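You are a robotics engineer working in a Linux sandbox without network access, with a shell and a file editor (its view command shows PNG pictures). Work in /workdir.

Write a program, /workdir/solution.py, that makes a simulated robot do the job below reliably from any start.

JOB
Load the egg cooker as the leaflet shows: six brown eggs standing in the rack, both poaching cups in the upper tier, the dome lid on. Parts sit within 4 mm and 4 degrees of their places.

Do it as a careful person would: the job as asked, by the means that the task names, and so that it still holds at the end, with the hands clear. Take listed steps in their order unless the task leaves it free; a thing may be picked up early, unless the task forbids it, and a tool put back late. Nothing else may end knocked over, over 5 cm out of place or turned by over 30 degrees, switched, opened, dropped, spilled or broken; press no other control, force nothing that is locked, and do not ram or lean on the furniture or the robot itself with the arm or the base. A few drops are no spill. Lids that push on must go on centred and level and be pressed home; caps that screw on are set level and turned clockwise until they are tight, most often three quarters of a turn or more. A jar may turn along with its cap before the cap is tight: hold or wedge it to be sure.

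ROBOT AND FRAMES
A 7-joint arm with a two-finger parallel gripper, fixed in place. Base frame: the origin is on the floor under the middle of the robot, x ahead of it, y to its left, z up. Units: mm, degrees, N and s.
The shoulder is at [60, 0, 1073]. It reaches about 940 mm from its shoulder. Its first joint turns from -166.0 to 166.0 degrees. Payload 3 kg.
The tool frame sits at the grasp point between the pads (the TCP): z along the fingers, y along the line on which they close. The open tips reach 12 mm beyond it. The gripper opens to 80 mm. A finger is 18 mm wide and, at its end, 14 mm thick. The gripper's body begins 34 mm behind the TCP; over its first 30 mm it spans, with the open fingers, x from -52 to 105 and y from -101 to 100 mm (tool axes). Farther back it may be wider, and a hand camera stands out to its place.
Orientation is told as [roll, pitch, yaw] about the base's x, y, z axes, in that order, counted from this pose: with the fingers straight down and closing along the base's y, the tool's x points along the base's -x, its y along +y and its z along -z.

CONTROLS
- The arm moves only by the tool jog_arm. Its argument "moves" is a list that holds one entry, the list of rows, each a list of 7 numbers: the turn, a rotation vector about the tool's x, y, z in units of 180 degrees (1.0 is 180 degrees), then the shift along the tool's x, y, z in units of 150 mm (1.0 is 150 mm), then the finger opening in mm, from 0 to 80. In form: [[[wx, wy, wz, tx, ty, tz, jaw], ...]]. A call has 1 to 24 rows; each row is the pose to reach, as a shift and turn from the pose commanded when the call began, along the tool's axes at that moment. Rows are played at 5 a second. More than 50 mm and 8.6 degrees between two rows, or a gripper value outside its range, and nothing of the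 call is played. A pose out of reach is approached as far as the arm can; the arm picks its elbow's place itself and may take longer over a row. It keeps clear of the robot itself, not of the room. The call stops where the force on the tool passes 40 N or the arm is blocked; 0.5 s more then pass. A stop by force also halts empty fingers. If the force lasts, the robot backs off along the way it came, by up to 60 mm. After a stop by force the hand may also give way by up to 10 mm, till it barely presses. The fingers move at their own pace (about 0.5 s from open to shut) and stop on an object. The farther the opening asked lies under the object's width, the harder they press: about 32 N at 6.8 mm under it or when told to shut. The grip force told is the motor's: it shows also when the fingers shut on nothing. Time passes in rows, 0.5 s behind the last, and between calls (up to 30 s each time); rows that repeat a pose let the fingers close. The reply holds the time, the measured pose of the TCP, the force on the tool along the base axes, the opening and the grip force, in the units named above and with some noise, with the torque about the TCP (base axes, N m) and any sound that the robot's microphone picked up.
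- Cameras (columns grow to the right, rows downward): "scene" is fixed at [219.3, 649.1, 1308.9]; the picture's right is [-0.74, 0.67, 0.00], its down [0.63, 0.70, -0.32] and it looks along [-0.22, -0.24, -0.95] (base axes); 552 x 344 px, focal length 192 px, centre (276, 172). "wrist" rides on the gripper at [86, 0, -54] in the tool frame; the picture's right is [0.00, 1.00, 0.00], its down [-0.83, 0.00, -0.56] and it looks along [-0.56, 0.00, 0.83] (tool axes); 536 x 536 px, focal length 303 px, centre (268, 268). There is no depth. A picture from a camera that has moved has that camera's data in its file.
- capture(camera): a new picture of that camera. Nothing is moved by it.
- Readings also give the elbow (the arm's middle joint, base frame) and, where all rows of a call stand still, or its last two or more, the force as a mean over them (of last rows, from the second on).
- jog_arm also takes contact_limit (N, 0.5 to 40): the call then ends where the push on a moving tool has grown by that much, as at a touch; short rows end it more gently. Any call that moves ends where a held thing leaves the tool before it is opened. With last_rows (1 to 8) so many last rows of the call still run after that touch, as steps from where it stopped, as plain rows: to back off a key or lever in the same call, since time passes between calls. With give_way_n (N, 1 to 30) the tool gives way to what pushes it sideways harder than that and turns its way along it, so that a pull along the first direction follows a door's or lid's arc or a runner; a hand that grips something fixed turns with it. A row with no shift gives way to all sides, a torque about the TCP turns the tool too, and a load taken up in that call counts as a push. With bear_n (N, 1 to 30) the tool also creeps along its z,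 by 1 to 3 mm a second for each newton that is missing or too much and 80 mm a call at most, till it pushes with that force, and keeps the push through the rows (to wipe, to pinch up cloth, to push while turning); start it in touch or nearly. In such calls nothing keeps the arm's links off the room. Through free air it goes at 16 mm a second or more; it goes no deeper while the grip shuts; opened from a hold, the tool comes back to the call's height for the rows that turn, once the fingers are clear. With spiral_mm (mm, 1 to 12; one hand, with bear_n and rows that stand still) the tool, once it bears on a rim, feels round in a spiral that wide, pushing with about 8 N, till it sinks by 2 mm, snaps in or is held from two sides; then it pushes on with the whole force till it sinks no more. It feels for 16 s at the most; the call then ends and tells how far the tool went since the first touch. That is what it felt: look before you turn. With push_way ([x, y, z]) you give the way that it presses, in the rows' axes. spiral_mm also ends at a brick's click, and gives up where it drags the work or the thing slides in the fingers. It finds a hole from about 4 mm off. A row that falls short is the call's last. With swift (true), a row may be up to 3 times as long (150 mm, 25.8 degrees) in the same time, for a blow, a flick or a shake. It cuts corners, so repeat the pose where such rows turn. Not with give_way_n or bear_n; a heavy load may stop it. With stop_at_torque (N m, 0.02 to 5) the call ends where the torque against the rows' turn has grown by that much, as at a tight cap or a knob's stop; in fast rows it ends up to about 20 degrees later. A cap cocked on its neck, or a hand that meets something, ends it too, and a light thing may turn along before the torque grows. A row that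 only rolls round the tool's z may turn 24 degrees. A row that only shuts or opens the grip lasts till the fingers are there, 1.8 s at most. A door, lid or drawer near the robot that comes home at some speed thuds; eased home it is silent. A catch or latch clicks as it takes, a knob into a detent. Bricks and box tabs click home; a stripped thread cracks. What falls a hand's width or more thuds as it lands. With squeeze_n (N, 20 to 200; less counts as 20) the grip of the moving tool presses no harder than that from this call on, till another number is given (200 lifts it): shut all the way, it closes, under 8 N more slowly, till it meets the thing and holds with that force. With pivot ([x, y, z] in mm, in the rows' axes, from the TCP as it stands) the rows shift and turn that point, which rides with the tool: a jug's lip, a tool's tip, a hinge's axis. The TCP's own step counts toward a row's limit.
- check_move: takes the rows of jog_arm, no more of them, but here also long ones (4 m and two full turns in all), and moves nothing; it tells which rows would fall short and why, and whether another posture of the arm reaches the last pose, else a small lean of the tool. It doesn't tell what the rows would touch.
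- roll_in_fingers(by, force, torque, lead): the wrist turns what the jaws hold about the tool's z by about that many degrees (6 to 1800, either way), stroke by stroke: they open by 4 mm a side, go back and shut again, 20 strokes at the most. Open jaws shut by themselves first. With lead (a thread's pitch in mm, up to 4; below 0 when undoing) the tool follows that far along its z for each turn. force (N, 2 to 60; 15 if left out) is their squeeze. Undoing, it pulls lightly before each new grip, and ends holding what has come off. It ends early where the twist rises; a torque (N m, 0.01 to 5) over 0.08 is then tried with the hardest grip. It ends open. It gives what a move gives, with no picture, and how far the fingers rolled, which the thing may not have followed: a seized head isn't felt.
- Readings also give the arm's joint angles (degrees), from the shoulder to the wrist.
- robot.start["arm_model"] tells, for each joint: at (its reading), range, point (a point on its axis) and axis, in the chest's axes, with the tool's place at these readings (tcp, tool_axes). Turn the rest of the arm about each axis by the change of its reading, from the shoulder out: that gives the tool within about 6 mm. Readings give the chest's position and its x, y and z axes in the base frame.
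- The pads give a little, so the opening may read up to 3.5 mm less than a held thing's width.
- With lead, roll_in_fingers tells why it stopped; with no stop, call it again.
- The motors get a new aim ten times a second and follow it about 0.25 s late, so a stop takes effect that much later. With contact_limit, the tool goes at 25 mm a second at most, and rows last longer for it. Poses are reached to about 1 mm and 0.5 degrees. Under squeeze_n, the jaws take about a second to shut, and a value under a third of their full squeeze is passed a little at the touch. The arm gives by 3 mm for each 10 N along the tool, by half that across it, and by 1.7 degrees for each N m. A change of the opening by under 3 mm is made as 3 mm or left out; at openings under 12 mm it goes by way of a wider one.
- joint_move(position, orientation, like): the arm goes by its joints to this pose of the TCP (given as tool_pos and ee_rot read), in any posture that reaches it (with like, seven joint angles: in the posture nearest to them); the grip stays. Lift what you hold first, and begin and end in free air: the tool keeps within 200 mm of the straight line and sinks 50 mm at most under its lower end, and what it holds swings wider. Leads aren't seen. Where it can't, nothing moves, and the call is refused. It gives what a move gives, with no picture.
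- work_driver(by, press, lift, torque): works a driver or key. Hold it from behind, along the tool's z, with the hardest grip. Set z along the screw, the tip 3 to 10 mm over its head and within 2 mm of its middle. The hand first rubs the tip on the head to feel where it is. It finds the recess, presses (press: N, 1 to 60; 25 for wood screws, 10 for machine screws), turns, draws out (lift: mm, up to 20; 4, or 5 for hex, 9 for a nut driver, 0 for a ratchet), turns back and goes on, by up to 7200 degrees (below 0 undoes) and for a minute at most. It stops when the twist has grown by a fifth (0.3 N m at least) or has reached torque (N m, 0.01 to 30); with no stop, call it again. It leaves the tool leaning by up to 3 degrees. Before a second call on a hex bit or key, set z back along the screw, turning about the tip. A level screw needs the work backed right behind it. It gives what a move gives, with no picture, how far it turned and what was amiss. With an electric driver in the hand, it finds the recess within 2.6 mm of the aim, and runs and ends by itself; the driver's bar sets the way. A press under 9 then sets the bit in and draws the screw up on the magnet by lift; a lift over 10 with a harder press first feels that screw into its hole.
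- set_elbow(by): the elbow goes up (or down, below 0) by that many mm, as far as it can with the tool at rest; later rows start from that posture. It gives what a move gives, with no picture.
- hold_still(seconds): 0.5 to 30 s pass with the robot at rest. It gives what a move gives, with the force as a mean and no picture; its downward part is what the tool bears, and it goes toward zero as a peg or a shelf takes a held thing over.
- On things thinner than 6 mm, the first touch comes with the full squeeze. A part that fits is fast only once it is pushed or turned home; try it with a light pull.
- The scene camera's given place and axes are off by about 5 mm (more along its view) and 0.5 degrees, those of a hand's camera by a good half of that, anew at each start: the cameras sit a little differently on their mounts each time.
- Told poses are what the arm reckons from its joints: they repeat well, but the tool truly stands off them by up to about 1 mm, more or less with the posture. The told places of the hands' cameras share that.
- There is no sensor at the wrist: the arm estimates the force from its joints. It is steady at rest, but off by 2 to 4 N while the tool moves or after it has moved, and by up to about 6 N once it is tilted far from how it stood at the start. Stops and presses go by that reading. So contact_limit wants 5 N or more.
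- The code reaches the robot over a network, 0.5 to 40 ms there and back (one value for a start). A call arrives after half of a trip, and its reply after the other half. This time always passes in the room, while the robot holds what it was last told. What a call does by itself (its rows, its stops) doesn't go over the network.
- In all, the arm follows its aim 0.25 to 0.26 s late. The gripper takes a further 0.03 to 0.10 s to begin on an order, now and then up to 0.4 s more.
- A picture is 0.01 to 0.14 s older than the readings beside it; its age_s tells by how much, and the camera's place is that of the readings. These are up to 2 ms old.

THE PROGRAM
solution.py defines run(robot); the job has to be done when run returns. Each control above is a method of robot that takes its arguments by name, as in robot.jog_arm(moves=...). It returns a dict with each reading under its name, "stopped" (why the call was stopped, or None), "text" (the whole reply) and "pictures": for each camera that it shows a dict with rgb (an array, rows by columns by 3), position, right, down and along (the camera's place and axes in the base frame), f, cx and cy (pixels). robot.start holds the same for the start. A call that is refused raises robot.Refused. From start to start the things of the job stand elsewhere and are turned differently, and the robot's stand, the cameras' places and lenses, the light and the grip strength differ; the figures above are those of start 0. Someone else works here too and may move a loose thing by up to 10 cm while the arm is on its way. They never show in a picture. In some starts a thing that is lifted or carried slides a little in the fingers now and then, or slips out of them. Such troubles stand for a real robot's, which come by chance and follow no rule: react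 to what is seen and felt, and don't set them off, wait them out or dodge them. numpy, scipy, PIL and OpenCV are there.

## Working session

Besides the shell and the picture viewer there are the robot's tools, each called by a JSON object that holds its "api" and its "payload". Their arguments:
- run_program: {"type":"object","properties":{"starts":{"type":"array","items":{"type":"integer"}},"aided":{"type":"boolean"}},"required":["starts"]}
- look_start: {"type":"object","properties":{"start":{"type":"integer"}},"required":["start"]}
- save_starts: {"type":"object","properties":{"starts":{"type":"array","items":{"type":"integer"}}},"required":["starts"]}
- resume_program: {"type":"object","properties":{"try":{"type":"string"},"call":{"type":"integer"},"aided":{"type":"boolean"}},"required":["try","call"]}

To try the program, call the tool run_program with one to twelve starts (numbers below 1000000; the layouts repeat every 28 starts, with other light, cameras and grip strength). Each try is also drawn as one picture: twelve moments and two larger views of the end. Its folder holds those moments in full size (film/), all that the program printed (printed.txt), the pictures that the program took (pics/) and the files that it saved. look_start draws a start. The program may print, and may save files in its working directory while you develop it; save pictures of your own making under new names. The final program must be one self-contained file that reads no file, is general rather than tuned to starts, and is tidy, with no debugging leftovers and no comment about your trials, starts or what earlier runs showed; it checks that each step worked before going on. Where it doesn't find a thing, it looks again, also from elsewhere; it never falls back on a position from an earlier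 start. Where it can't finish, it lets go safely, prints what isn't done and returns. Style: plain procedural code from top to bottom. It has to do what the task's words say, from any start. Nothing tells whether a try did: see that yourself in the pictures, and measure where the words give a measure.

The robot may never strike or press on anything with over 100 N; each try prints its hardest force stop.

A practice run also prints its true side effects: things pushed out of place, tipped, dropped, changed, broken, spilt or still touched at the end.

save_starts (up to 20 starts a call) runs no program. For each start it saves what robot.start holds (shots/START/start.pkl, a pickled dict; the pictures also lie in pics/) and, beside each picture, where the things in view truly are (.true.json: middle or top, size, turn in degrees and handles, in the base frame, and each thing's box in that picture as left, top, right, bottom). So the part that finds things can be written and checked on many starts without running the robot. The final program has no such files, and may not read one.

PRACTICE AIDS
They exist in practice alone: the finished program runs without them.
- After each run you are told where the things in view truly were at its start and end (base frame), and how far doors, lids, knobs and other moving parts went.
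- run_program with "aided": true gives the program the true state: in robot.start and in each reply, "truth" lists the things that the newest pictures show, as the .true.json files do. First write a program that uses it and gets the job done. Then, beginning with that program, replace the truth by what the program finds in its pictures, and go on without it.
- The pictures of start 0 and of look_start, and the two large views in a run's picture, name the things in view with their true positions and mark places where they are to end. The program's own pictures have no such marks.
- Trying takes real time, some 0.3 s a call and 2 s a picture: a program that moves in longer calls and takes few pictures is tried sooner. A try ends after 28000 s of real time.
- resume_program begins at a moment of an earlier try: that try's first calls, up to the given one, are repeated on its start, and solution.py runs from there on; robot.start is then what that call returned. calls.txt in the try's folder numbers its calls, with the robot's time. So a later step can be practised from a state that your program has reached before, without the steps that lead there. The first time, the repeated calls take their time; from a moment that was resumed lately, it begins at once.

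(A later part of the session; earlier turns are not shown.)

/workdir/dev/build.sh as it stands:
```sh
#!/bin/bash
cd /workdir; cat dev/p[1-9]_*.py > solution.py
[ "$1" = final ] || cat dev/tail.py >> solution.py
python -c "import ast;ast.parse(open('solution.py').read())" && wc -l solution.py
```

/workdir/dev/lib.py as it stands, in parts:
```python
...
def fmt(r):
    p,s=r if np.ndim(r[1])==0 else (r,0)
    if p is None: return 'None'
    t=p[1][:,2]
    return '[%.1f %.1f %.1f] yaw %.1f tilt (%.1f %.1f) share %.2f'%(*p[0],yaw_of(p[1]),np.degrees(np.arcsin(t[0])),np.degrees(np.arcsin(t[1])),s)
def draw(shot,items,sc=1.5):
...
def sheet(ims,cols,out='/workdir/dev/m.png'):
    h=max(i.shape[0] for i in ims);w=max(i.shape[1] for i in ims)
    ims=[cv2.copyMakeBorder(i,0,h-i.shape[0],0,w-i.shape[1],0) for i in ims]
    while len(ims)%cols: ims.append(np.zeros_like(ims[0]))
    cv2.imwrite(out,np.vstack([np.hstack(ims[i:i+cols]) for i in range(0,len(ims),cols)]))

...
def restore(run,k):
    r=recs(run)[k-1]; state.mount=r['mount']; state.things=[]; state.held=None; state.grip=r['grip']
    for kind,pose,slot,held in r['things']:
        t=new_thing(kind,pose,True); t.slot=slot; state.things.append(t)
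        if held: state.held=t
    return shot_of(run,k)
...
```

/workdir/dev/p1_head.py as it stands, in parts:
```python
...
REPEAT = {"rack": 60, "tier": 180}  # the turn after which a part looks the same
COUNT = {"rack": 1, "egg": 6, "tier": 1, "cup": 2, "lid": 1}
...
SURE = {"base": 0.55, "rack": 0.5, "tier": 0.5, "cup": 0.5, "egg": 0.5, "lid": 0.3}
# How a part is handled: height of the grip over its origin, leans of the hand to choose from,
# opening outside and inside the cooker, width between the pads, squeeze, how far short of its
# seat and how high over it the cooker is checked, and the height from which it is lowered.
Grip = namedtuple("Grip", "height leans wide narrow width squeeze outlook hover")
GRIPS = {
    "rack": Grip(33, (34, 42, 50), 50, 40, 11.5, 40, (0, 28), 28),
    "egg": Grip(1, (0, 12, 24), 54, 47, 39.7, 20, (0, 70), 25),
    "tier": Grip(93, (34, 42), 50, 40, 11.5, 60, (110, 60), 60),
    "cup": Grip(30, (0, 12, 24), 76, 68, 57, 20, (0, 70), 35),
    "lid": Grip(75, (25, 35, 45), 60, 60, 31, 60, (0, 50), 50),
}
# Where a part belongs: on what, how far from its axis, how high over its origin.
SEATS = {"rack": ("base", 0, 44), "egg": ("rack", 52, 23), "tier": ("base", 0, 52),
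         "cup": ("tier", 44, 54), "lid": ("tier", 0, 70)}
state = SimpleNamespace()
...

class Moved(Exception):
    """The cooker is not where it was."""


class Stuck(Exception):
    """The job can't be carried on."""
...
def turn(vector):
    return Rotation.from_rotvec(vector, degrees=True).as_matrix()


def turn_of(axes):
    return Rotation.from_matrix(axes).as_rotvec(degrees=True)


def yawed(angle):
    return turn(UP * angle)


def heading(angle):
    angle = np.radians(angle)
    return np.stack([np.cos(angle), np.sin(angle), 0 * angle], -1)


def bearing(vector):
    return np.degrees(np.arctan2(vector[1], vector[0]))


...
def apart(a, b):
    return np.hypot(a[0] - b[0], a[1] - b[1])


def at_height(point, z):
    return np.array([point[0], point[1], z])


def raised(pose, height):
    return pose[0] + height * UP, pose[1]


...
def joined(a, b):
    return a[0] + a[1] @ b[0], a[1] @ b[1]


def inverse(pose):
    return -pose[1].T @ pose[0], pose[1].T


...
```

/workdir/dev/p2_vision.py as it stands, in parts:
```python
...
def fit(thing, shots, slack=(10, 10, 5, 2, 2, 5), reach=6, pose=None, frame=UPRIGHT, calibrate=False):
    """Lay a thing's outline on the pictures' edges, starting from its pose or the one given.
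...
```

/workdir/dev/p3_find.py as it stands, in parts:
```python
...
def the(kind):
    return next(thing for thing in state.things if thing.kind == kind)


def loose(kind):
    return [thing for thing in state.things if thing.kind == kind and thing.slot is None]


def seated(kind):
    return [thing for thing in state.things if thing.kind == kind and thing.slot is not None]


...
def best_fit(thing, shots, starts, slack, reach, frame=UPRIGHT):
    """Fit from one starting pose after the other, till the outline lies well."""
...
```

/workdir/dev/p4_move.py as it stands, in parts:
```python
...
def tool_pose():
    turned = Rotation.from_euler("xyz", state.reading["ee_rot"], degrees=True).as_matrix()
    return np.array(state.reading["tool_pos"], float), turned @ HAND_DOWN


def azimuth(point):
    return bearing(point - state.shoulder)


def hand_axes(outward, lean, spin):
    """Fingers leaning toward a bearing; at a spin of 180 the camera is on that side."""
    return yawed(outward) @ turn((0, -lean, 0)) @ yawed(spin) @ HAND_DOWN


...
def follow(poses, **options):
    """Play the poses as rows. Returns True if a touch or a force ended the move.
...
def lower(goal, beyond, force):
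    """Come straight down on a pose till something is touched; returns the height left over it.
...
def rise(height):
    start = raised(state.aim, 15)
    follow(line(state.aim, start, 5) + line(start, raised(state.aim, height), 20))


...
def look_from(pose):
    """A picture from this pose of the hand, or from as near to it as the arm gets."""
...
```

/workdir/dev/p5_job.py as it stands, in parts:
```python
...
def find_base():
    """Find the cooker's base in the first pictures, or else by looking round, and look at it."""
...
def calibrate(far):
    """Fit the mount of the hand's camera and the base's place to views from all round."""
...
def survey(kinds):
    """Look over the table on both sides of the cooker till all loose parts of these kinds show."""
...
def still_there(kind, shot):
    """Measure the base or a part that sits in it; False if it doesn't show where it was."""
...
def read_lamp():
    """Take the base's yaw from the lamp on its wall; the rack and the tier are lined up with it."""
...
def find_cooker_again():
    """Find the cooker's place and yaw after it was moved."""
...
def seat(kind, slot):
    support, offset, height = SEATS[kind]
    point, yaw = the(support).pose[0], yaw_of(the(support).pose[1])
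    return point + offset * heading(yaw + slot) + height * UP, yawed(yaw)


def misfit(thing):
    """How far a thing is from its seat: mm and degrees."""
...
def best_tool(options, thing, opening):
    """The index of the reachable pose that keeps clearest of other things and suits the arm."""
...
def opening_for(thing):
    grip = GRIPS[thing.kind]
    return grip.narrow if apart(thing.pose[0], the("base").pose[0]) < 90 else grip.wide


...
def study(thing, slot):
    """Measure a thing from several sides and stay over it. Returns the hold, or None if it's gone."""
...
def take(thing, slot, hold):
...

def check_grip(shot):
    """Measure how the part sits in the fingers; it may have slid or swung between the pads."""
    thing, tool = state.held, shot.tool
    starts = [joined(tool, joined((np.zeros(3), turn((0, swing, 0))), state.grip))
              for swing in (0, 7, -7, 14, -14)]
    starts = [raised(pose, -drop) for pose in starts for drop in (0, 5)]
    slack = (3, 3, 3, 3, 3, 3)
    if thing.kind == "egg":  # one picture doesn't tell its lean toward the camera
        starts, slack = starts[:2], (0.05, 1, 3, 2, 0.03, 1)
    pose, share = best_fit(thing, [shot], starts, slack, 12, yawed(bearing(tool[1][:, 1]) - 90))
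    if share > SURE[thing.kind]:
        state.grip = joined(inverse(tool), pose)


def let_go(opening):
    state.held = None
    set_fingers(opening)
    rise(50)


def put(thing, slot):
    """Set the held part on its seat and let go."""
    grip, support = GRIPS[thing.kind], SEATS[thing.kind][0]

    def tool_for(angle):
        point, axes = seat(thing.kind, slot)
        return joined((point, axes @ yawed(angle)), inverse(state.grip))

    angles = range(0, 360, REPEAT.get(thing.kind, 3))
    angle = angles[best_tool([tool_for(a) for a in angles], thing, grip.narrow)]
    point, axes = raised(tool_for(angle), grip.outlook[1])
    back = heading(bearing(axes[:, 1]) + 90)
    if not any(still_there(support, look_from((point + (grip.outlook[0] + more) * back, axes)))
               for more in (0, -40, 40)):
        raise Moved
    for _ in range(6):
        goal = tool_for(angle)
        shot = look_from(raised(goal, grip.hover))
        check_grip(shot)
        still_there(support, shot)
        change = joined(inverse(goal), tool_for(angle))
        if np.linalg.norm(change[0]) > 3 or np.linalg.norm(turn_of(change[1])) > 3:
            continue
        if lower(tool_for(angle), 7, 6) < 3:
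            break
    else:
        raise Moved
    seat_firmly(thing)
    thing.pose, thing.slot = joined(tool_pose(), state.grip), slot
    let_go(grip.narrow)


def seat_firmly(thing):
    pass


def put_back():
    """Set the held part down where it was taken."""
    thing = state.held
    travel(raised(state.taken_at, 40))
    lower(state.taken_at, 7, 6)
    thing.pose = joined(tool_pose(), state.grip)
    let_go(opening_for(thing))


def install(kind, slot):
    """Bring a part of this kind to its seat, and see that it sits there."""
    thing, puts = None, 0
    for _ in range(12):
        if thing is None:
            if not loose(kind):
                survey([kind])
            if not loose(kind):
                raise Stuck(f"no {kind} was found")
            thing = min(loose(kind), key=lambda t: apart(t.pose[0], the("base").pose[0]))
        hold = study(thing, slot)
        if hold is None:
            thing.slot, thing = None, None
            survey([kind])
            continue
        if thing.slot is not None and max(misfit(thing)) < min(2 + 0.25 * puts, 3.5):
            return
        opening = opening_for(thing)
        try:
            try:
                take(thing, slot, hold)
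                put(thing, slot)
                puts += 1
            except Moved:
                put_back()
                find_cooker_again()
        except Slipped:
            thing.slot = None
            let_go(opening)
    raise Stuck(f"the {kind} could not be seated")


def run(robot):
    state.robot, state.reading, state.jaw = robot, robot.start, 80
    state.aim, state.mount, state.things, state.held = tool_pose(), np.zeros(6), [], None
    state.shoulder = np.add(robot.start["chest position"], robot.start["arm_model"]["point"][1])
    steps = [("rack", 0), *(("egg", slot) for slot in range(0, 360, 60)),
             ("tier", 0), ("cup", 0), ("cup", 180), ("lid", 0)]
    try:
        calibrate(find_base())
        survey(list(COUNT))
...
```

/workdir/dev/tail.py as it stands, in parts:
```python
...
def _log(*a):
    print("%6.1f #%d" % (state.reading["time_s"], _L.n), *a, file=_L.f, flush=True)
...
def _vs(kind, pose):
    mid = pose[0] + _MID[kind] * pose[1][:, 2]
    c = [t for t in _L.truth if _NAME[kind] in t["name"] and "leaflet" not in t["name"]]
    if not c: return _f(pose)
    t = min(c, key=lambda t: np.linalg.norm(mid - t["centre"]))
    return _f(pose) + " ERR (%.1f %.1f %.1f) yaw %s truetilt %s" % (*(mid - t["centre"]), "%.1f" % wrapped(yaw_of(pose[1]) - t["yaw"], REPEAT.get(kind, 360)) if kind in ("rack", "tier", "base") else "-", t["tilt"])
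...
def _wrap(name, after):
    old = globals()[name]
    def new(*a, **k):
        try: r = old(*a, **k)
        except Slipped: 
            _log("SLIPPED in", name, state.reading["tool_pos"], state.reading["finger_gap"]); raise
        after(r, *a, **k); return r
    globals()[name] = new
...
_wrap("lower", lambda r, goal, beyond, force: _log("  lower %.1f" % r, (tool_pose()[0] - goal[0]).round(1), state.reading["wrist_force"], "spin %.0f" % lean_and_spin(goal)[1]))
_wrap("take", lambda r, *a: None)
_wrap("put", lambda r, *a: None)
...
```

```bash
cd /workdir && grep -E "grip egg|study egg" runs/014_start3/log.txt | cut -c8-150 | sed -n 18,48p; cat > dev/t22.py <<'EOF'
exec(open('/workdir/dev/lib.py').read())
ims=[]
for k in (83,97,111,118,146,153):
    s=restore('014_start3',k); th=state.held; pose=joined(s.tool,state.grip)
    p2,sh=fit(th,[s],(0.05,1,3,2,0.03,1),12,pose,yawed(bearing(s.tool[1][:,1])-90)); print(k,fmt(pose),fmt((p2,sh)))
    ims.append(draw(s,[(th,p2)],2.4)[680:1250,360:930])
sheet(ims,3)
EOF
python dev/t22.py
```

```text
#76   grip egg [ 0.1 -0.3  1. ] [427.9 607.9 831.7] yaw -163.5 tilt(-0.3 1.0) ERR (-0.1 -0.1 -0.3) yaw - truetilt 1 share 0.93 gap 39.6
#81 study egg 0 (20, 0) [427.9 607.3 806.6] yaw -163.4 tilt(0.0 -0.3) ERR (-0.1 0.3 -0.4) yaw - truetilt 1 share 0.95 MISFIT 0.8 0.3
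#83   grip egg [ 0.3  0.8 -0.9] [428.1 607.3 833.5] yaw 14.4 tilt(0.4 -1.2) ERR (2.1 0.3 -0.5) yaw - truetilt 4 share 0.53 gap 38.8
#88 study egg 0 (200, 0) [426.9 607.7 806.8] yaw 13.9 tilt(2.0 -1.9) ERR (-0.1 0.7 -0.2) yaw - truetilt 3 share 0.92 MISFIT 1.5 2.8
#90   grip egg [0.4 0.3 1. ] [426.5 608.0 832.1] yaw 13.0 tilt(0.1 -0.1) ERR (-0.5 0.0 -0.9) yaw - truetilt 1 share 0.98 gap 39.2
#95 study egg 0 (25, 0) [426.5 608.1 806.6] yaw 13.0 tilt(0.3 -0.7) ERR (-0.5 0.1 -0.4) yaw - truetilt 1 share 0.97 MISFIT 0.6 0.8
#97   grip egg [-0.3 -0.5  1.8] [426.8 608.4 831.2] yaw -169.8 tilt(0.4 -1.4) ERR (0.8 0.4 -0.8) yaw - truetilt 4 share 0.98 gap 39.6
#102 study egg 0 (25, 0) [426.2 608.7 806.7] yaw -169.8 tilt(-2.5 -1.6) ERR (0.2 -0.3 -0.3) yaw - truetilt 3 share 0.95 MISFIT 0.5 2.9
#104   grip egg [-0.3  0.3  1.7] [426.5 608.5 832.1] yaw 7.3 tilt(-0.3 0.2) ERR (-0.5 0.5 -0.9) yaw - truetilt 1 share 0.97 gap 39.6
#109 study egg 0 (200, 0) [427.2 609.3 806.7] yaw 7.3 tilt(1.0 0.5) ERR (0.2 0.3 -0.3) yaw - truetilt 0 share 0.94 MISFIT 0.8 1.1
#111   grip egg [-0.1  0.4  1.8] [427.7 611.0 831.8] yaw 9.3 tilt(-0.3 0.0) ERR (0.7 0.0 -1.2) yaw - truetilt 1 share 0.98 gap 39.6
#116 study egg 0 (200, 0) [428.0 611.2 806.7] yaw 9.2 tilt(3.6 2.5) ERR (-0.0 0.2 -0.3) yaw - truetilt 4 share 0.94 MISFIT 1.5 4.4
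#118   grip egg [0.2 0.4 1.1] [428.0 611.1 832.0] yaw -172.7 tilt(0.6 -1.3) ERR (0.0 0.1 -0.0) yaw - truetilt 1 share 0.98 gap 39.6
#123 study egg 0 (205, 0) [426.5 611.2 806.6] yaw -172.7 tilt(-2.0 -1.6) ERR (-0.5 0.2 -0.4) yaw - truetilt 2 share 0.97 MISFIT 0.8 2.6
#125   grip egg [0.5 0.2 1. ] [426.1 611.0 832.6] yaw 4.8 tilt(0.2 -0.5) ERR (0.1 0.0 -0.4) yaw - truetilt 1 share 0.99 gap 39.8
#130 study egg 0 (205, 0) [426.9 611.2 806.9] yaw 4.6 tilt(-0.2 0.7) ERR (-0.1 0.2 -0.1) yaw - truetilt 1 share 0.94 MISFIT 0.3 0.7
#132   grip egg [-0.2  0.3  1.4] [427.2 610.4 832.6] yaw 1.9 tilt(0.0 0.1) ERR (0.2 0.4 -0.4) yaw - truetilt 1 share 0.98 gap 39.8
#137 study egg 0 (20, 0) [427.1 610.6 806.8] yaw 1.9 tilt(-0.7 0.8) ERR (0.1 0.6 -0.2) yaw - truetilt 1 share 0.95 MISFIT 1.0 1.0
#139   grip egg [-0.2  0.3  1.3] [427.1 610.6 832.0] yaw 4.8 tilt(-0.2 -0.1) ERR (0.1 0.6 -1.0) yaw - truetilt 1 share 0.97 gap 39.8
#144 study egg 0 (205, 0) [426.6 610.6 806.7] yaw 4.3 tilt(0.4 0.6) ERR (-0.4 0.6 -0.3) yaw - truetilt 0 share 0.93 MISFIT 0.8 0.7
#146   grip egg [-0.1  0.6  0.9] [427.0 610.9 831.5] yaw 7.5 tilt(-1.0 2.0) ERR (-1.0 -0.1 -0.5) yaw - truetilt 4 share 0.83 gap 39.6
#151 study egg 0 (200, 0) [427.9 611.0 806.6] yaw 7.5 tilt(3.7 1.2) ERR (-0.1 0.0 -0.4) yaw - truetilt 3 share 0.94 MISFIT 1.5 3.9
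#153   grip egg [0.  0.5 1.4] [425.4 611.3 832.2] yaw 7.4 tilt(-0.7 1.4) ERR (0.4 0.3 -0.8) yaw - truetilt 2 share 0.94 gap 39.6
#158 study egg 0 (200, 0) [426.2 611.1 806.7] yaw 7.5 tilt(1.8 0.4) ERR (0.2 0.1 -0.3) yaw - truetilt 1 share 0.94 MISFIT 0.9 1.9
#160   grip egg [0.1 0.3 1.1] [424.1 611.4 832.0] yaw 7.4 tilt(0.1 0.1) ERR (0.1 0.4 -1.0) yaw - truetilt 0 share 0.97 gap 39.6
#165 study egg 0 (205, 0) [425.4 611.5 806.7] yaw 7.4 tilt(0.3 -0.1) ERR (-0.6 0.5 -0.3) yaw - truetilt 0 share 0.93 MISFIT 0.5 0.4
#167   grip egg [0.1 0.4 0.9] [424.9 612.1 831.8] yaw 11.4 tilt(0.0 0.2) ERR (-0.1 0.1 -0.2) yaw - truetilt 0 share 1.00 gap 39.6
#172 study egg 0 (205, 0) [425.1 612.3 806.8] yaw 11.4 tilt(-0.0 -0.8) ERR (0.1 0.3 -0.2) yaw - truetilt 1 share 0.97 MISFIT 0.7 0.8
#174   grip egg [0.1 0.3 1.7] [424.3 614.7 830.9] yaw 15.6 tilt(0.1 0.2) ERR (0.3 0.7 -1.1) yaw - truetilt 1 share 0.97 gap 39.2
#179 study egg 0 (205, 0) [424.7 614.0 806.5] yaw 15.2 tilt(1.1 -1.0) ERR (-0.3 0.0 -0.5) yaw - truetilt 1 share 0.95 MISFIT 1.2 1.5
#181   grip egg [0.  0.3 0.8] [424.2 615.7 832.0] yaw 16.8 tilt(-0.1 0.1) ERR (0.2 0.7 -1.0) yaw - truetilt 1 share 0.97 gap 39.2
83 [427.9 608.0 832.3] yaw 14.4 tilt (0.0 0.0) share 0.00 [428.1 607.3 833.5] yaw 14.4 tilt (0.4 -1.2) share 0.53
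97 [426.6 608.9 831.9] yaw -169.8 tilt (-0.2 -0.0) share 0.00 [426.8 608.4 831.2] yaw -169.8 tilt (0.4 -1.4) share 0.98
111 [427.8 610.6 832.2] yaw 9.3 tilt (-0.2 -0.1) share 0.00 [427.7 611.0 831.8] yaw 9.3 tilt (-0.3 0.0) share 0.98
118 [427.9 611.5 832.5] yaw -172.7 tilt (0.1 -0.2) share 0.00 [428.0 611.1 832.0] yaw -172.7 tilt (0.6 -1.3) share 0.98
146 [427.2 610.3 831.7] yaw 7.5 tilt (-0.1 -0.1) share 0.00 [427.0 610.9 831.5] yaw 7.5 tilt (-1.0 2.0) share 0.83
153 [425.6 610.8 832.2] yaw 7.4 tilt (0.0 -0.1) share 0.00 [425.4 611.3 832.2] yaw 7.4 tilt (-0.7 1.4) share 0.94
```

View /workdir/dev/m.png

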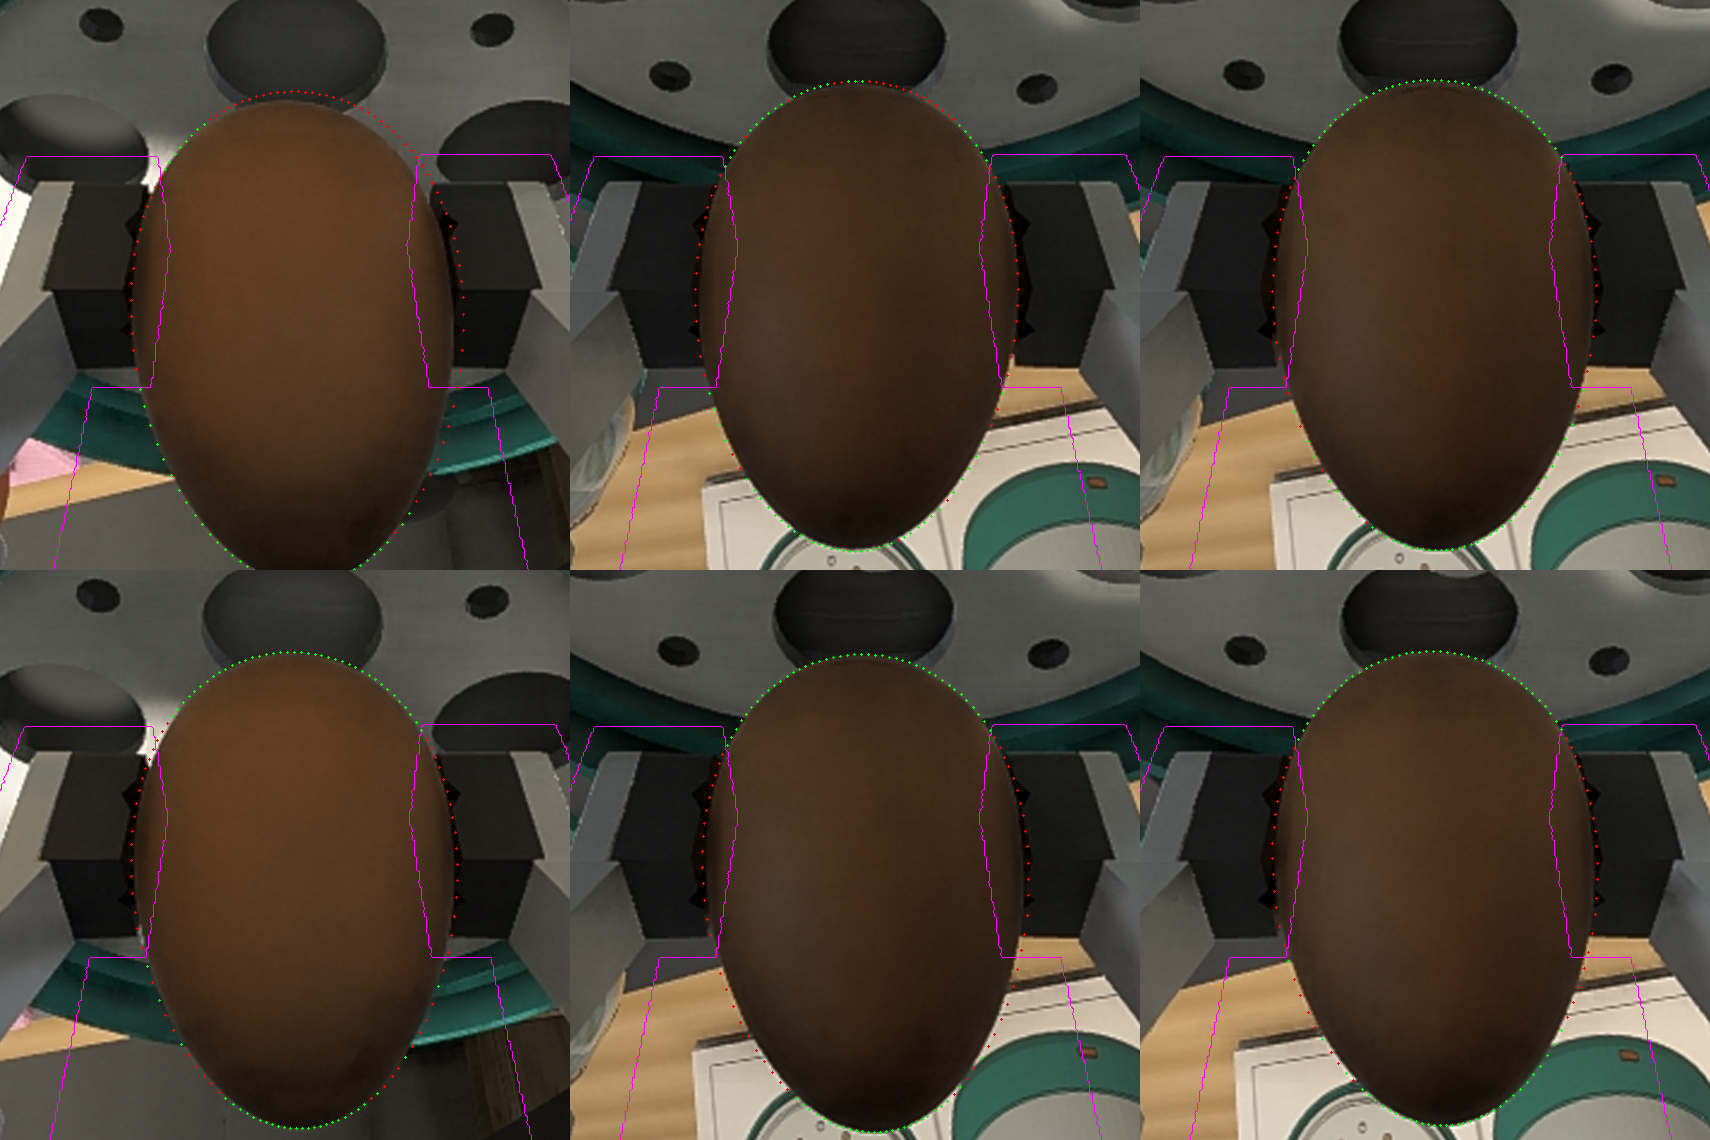

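```bash
cd /workdir && python - <<'EOF'
s=open('dev/p5_job.py').read()
a=s.index('def check_grip('); b=s.index('def let_go(')
s=s[:a]+'''def check_grip(shot):
    """Measure how the part sits in the fingers; it may have slid or swung between the pads."""
    thing, tool = state.held, shot.tool
    starts = [joined(tool, joined((np.zeros(3), turn((0, swing, 0))), state.grip))
              for swing in (0, 7, -7, 14, -14)]
    starts = [raised(pose, -drop) for pose in starts for drop in (0, 5)]
    frame, share = yawed(bearing(tool[1][:, 1]) - 90), 0
    if thing.kind == "egg":  # one picture says little of its distance and its lean that way
        pose, share = best_fit(thing, [shot], starts[:2], (0.05, 1, 3, 2, 0.03, 1), 12, frame)
    if share < 0.75:
        pose, share = best_fit(thing, [shot], starts, (3, 3, 3, 3, 3, 3), 12, frame)
    if share > SURE[thing.kind]:
        state.grip = joined(inverse(tool), pose)


'''+s[b:]
s=s.replace('''    seat_firmly(thing)
''','''    follow([raised(state.aim, -grip.press)] * 3)
''')
s=s.replace('''def seat_firmly(thing):
    pass


''','')
a=s.index('def install(')
s=s[:a]+'''def install(kind, slot):
    """Bring a part of this kind to its seat, and see that it sits there."""
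    thing, puts = next((t for t in seated(kind) if t.slot == slot), None), 0
    for _ in range(12):
        if thing is None:
            if not loose(kind):
                survey([kind])
            if not loose(kind):
                raise Stuck(f"no {kind} was found")
            thing = min(loose(kind), key=lambda t: apart(t.pose[0], the("base").pose[0]))
        hold = study(thing, slot)
        if hold is None:
            thing.slot, thing = None, None
            survey([kind])
            continue
        if thing.slot is not None and max(misfit(thing)) < min(2.2 + 0.2 * puts, 3.4):
            return
        opening = opening_for(thing)
        try:
            take(thing, slot, hold)
            puts += put(thing, slot)
        except Slipped:
            thing.slot = None
            let_go(opening)
    raise Stuck(f"the {kind} could not be seated")


def inspect(kind):
    """Measure the seated parts of a kind once more, from all round, and set right those that are off."""
    for _ in range(4):
        state.jaw = 80
        over = raised(seat(kind, 0), 65)[0]
        over = at_height(the("base").pose[0], over[2])
        shots = [look_from((over, hand_axes(azimuth(over), 0, spin))) for spin in range(-100, 200, 59)]
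        off = []
        for thing in [the(SEATS[kind][0])] + seated(kind):
            thing.pose, _ = fit(thing, shots, (3, 3, 2, 4, 4, 3), 8)
            if thing.kind == kind and max(misfit(thing)) > 2.8:
                off.append(thing.slot)
        if not off:
            return
        for slot in off:
            install(kind, slot)


def run(robot):
    state.robot, state.reading, state.jaw = robot, robot.start, 80
    state.aim, state.mount, state.things, state.held = tool_pose(), np.zeros(6), [], None
    state.shoulder = np.add(robot.start["chest position"], robot.start["arm_model"]["point"][1])
    to_do = list(COUNT)
    try:
        calibrate(find_base())
        survey(to_do)
        if not read_lamp():
            find_cooker_again()
        for kind, count in COUNT.items():
            for slot in range(0, 360, 360 // count):
                install(kind, slot)
            if count > 1:
                inspect(kind)
            to_do.remove(kind)
        print("The egg cooker is loaded.")
    except (Stuck, robot.Refused) as trouble:
        print(f"Stopped: {trouble}. Not done: {', '.join(to_do)}.")
        if state.held:
            put_back()
    rise(80)
'''
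a=s.index('def put(thing'); b=s.index('def put_back(')
s=s[:a]+'''def put(thing, slot):
    """Set the held part on its seat and let go. If the seat isn't there, put the part back."""
    grip, support = GRIPS[thing.kind], SEATS[thing.kind][0]

    def tool_for(angle):
        point, axes = seat(thing.kind, slot)
        return joined((point, axes @ yawed(angle)), inverse(state.grip))

    angles = range(0, 360, REPEAT.get(thing.kind, 3))
    angle = angles[best_tool([tool_for(a) for a in angles], thing, grip.narrow)]
    point, axes = raised(tool_for(angle), grip.outlook[1])
    back = heading(bearing(axes[:, 1]) + 90)
    seen = any(still_there(support, look_from((point + (grip.outlook[0] + more) * back, axes)))
               for more in (0, -40, 40))
    for _ in range(5 if seen else 0):
        goal = tool_for(angle)
        shot = look_from(raised(goal, grip.hover))
        check_grip(shot)
        still_there(support, shot)
        change = joined(inverse(goal), tool_for(angle))
        if np.linalg.norm(change[0]) > 3 or np.linalg.norm(turn_of(change[1])) > 3:
            continue
        if lower(tool_for(angle), 7, 6) < 3:
            follow([raised(state.aim, -grip.press)] * 3)
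            thing.pose, thing.slot = joined(tool_pose(), state.grip), slot
            let_go(grip.narrow)
            return True
    put_back()
    find_cooker_again()
    return False


'''+s[b:]
open('dev/p5_job.py','w').write(s)
s=open('dev/p1_head.py').read()
s=s.replace('''class Moved(Exception):
    """The cooker is not where it was."""


''','')
a=s.index('# How a part is handled'); b=s.index('# Where a part belongs')
s=s[:a]+'''# How a part is handled: height of the grip over its origin, leans of the hand to choose from,
# opening outside and inside the cooker, width between the pads, squeeze, how far short of its
# seat and how high over it the cooker is checked, the height from which it is lowered, and how
# far the arm goes on after the touch, to press it home.
Grip = namedtuple("Grip", "height leans wide narrow width squeeze outlook hover press")
GRIPS = {
    "rack": Grip(33, (34, 42, 50), 50, 40, 11.5, 40, (0, 28), 28, 1),
    "egg": Grip(1, (0, 12, 24), 54, 47, 39.7, 20, (0, 70), 25, 2.5),
    "tier": Grip(93, (34, 42), 50, 40, 11.5, 60, (110, 60), 60, 2),
    "cup": Grip(30, (0, 12, 24), 76, 68, 57, 20, (0, 70), 35, 1.5),
    "lid": Grip(75, (25, 35, 45), 60, 60, 31, 60, (0, 50), 50, 4),
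}
'''+s[b:]
open('dev/p1_head.py','w').write(s)
s=open('dev/tail.py').read()
s=s.replace('''_wrap("take",''','''_wrap("inspect", lambda r, kind: [_log("inspect", t.kind, t.slot, _vs(t.kind, t.pose), "MISFIT %.1f %.1f" % misfit(t)) for t in [the(SEATS[kind][0])] + seated(kind)])
_wrap("take",''')
open('dev/tail.py','w').write(s)
EOF
dev/build.sh
```

```text
1074 solution.py
```

{"api": "run_program", "payload": {"starts": [3,4,5,6], "aided": true}}

```text
start 3: the program ran to its end; ended at 1259 s after 736 calls; force stops 0; side effects: none; picture: runs/015_start3/film.png
truly, at the start (base frame, mm): egg cooker base middle [378.0, 590.0, 770.0], turned -44.0 degrees; egg rack middle [297.0, 855.0, 773.0], turned -34.0 degrees; brown egg middle [95.0, 747.0, 783.0], turned -47.0 degrees; brown egg middle [138.0, 702.0, 783.0], turned -47.0 degrees; brown egg middle [181.0, 657.0, 783.0], turned -47.0 degrees; brown egg middle [140.0, 790.0, 783.0], turned -47.0 degrees; brown egg middle [183.0, 745.0, 783.0], turned -47.0 degrees; brown egg middle [226.0, 700.0, 783.0], turned -47.0 degrees; upper tier middle [508.0, 357.0, 801.0], turned -19.0 degrees; poaching cup middle [618.0, 237.0, 762.0], turned -39.0 degrees; poaching cup middle [680.0, 315.0, 762.0], turned -39.0 degrees; dome lid middle [638.0, 519.0, 789.0], turned -39.0 degrees; pink egg holder middle [161.0, 723.0, 756.0], turned -46.0 degrees
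truly, at the end (base frame, mm): egg cooker base middle [378.0, 590.0, 770.0], turned -44.0 degrees; egg rack middle [379.0, 592.0, 809.0], turned -46.0 degrees; brown egg middle [415.0, 555.0, 807.0], turned -156.0 degrees; brown egg middle [329.0, 579.0, 807.0], turned -146.0 degrees; brown egg middle [393.0, 642.0, 807.0], turned -79.0 degrees; brown egg middle [365.0, 542.0, 807.0], turned -156.0 degrees; brown egg middle [343.0, 629.0, 807.0], turned -78.0 degrees; brown egg middle [430.0, 605.0, 807.0], turned 148.0 degrees; upper tier middle [509.0, 360.0, 801.0], turned -22.0 degrees; poaching cup middle [618.0, 237.0, 762.0], turned -39.0 degrees; poaching cup middle [680.0, 315.0, 762.0], turned -39.0 degrees; dome lid middle [638.0, 519.0, 789.0], turned -39.0 degrees
Stopped: the cooker was not found again. Not done: tier, cup, lid.

start 4: the program ran to its end; ended at 1357 s after 793 calls; force stops 0; side effects: none; picture: runs/015_start4/film.png
truly, at the start (base frame, mm): egg cooker base middle [385.0, 612.0, 770.0], turned -45.0 degrees; egg rack middle [277.0, 855.0, 773.0], turned -28.0 degrees; brown egg middle [87.0, 726.0, 783.0], turned -41.0 degrees; brown egg middle [135.0, 687.0, 783.0], turned -41.0 degrees; brown egg middle [182.0, 647.0, 783.0], turned -41.0 degrees; brown egg middle [127.0, 774.0, 783.0], turned -41.0 degrees; brown egg middle [175.0, 734.0, 783.0], turned -41.0 degrees; brown egg middle [222.0, 694.0, 783.0], turned -41.0 degrees; upper tier middle [491.0, 390.0, 801.0], turned -25.0 degrees; poaching cup middle [587.0, 260.0, 762.0], turned -45.0 degrees; poaching cup middle [657.0, 331.0, 762.0], turned -45.0 degrees; dome lid middle [637.0, 539.0, 789.0], turned -45.0 degrees; black cutting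 board middle [604.0, 427.0, 744.0], turned -45.0 degrees
truly, at the end (base frame, mm): egg cooker base middle [385.0, 612.0, 770.0], turned -45.0 degrees; egg rack middle [387.0, 613.0, 809.0], turned -45.0 degrees; brown egg middle [423.0, 576.0, 807.0], turned 169.0 degrees; brown egg middle [336.0, 600.0, 807.0], turned -139.0 degrees; brown egg middle [401.0, 663.0, 807.0], turned -71.0 degrees; brown egg middle [373.0, 563.0, 807.0], turned -161.0 degrees; brown egg middle [350.0, 650.0, 807.0], turned -71.0 degrees; brown egg middle [437.0, 626.0, 807.0], turned 149.0 degrees; upper tier middle [493.0, 396.0, 801.0], turned -23.0 degrees; poaching cup middle [587.0, 260.0, 762.0], turned -45.0 degrees; poaching cup middle [657.0, 331.0, 762.0], turned -45.0 degrees; dome lid middle [637.0, 539.0, 789.0], turned -45.0 degrees
Stopped: the cooker was not found again. Not done: tier, cup, lid.

start 5: the program ran to its end; ended at 1189 s after 694 calls; force stops 0; side effects: none; picture: runs/015_start5/film.png
truly, at the start (base frame, mm): egg cooker base middle [385.0, 612.0, 770.0], turned -45.0 degrees; egg rack middle [286.0, 845.0, 773.0], turned -39.0 degrees; brown egg middle [76.0, 754.0, 783.0], turned -51.0 degrees; brown egg middle [115.0, 706.0, 783.0], turned -52.0 degrees; brown egg middle [154.0, 658.0, 783.0], turned -52.0 degrees; brown egg middle [124.0, 793.0, 783.0], turned -52.0 degrees; brown egg middle [163.0, 745.0, 783.0], turned -51.0 degrees; brown egg middle [202.0, 697.0, 783.0], turned -51.0 degrees; upper tier middle [482.0, 397.0, 801.0], turned -28.0 degrees; poaching cup middle [570.0, 261.0, 762.0], turned -48.0 degrees; poaching cup middle [645.0, 327.0, 762.0], turned -48.0 degrees; dome lid middle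 [638.0, 535.0, 789.0], turned -48.0 degrees; pink egg holder middle [139.0, 725.0, 756.0], turned -51.0 degrees
truly, at the end (base frame, mm): egg cooker base middle [385.0, 612.0, 770.0], turned -45.0 degrees; egg rack middle [386.0, 613.0, 809.0], turned -46.0 degrees; brown egg middle [422.0, 575.0, 807.0], turned 17.0 degrees; brown egg middle [335.0, 600.0, 807.0], turned -144.0 degrees; brown egg middle [400.0, 663.0, 807.0], turned -81.0 degrees; brown egg middle [372.0, 563.0, 807.0], turned -161.0 degrees; brown egg middle [350.0, 650.0, 807.0], turned -77.0 degrees; brown egg middle [436.0, 626.0, 807.0], turned 150.0 degrees; upper tier middle [484.0, 399.0, 801.0], turned -28.0 degrees; poaching cup middle [570.0, 261.0, 762.0], turned -48.0 degrees; poaching cup middle [645.0, 327.0, 762.0], turned -48.0 degrees; dome lid middle [638.0, 535.0, 789.0], turned -48.0 degrees
Stopped: the cooker was not found again. Not done: tier, cup, lid.

start 6: the program ran to its end; ended at 1687 s after 991 calls; force stops 0; side effects: none; picture: runs/015_start6/film.png
truly, at the start (base frame, mm): egg cooker base middle [349.0, 583.0, 770.0], turned -42.0 degrees; egg rack middle [276.0, 846.0, 773.0], turned -36.0 degrees; brown egg middle [71.0, 744.0, 783.0], turned -48.0 degrees; brown egg middle [112.0, 698.0, 783.0], turned -49.0 degrees; brown egg middle [154.0, 652.0, 783.0], turned -49.0 degrees; brown egg middle [116.0, 785.0, 783.0], turned -48.0 degrees; brown egg middle [158.0, 740.0, 783.0], turned -48.0 degrees; brown egg middle [200.0, 694.0, 783.0], turned -48.0 degrees; upper tier middle [483.0, 382.0, 801.0], turned -28.0 degrees; poaching cup middle [570.0, 246.0, 762.0], turned -48.0 degrees; poaching cup middle [645.0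, 312.0, 762.0], turned -48.0 degrees; dome lid middle [638.0, 520.0, 789.0], turned -48.0 degrees; pink egg holder middle [135.0, 719.0, 756.0], turned -48.0 degrees
truly, at the end (base frame, mm): egg cooker base middle [349.0, 584.0, 770.0], turned -42.0 degrees; egg rack middle [348.0, 586.0, 809.0], turned -43.0 degrees; brown egg middle [386.0, 550.0, 807.0], turned -107.0 degrees; brown egg middle [298.0, 570.0, 807.0], turned -136.0 degrees; brown egg middle [359.0, 636.0, 807.0], turned -76.0 degrees; brown egg middle [336.0, 535.0, 807.0], turned -163.0 degrees; brown egg middle [309.0, 621.0, 807.0], turned -62.0 degrees; brown egg middle [397.0, 601.0, 807.0], turned 154.0 degrees; upper tier middle [487.0, 383.0, 801.0], turned -25.0 degrees; poaching cup middle [570.0, 246.0, 762.0], turned -48.0 degrees; poaching cup middle [645.0, 312.0, 762.0], turned -48.0 degrees; dome lid middle [638.0, 520.0, 789.0], turned -48.0 degrees
Stopped: the cooker was not found again. Not done: tier, cup, lid.
```

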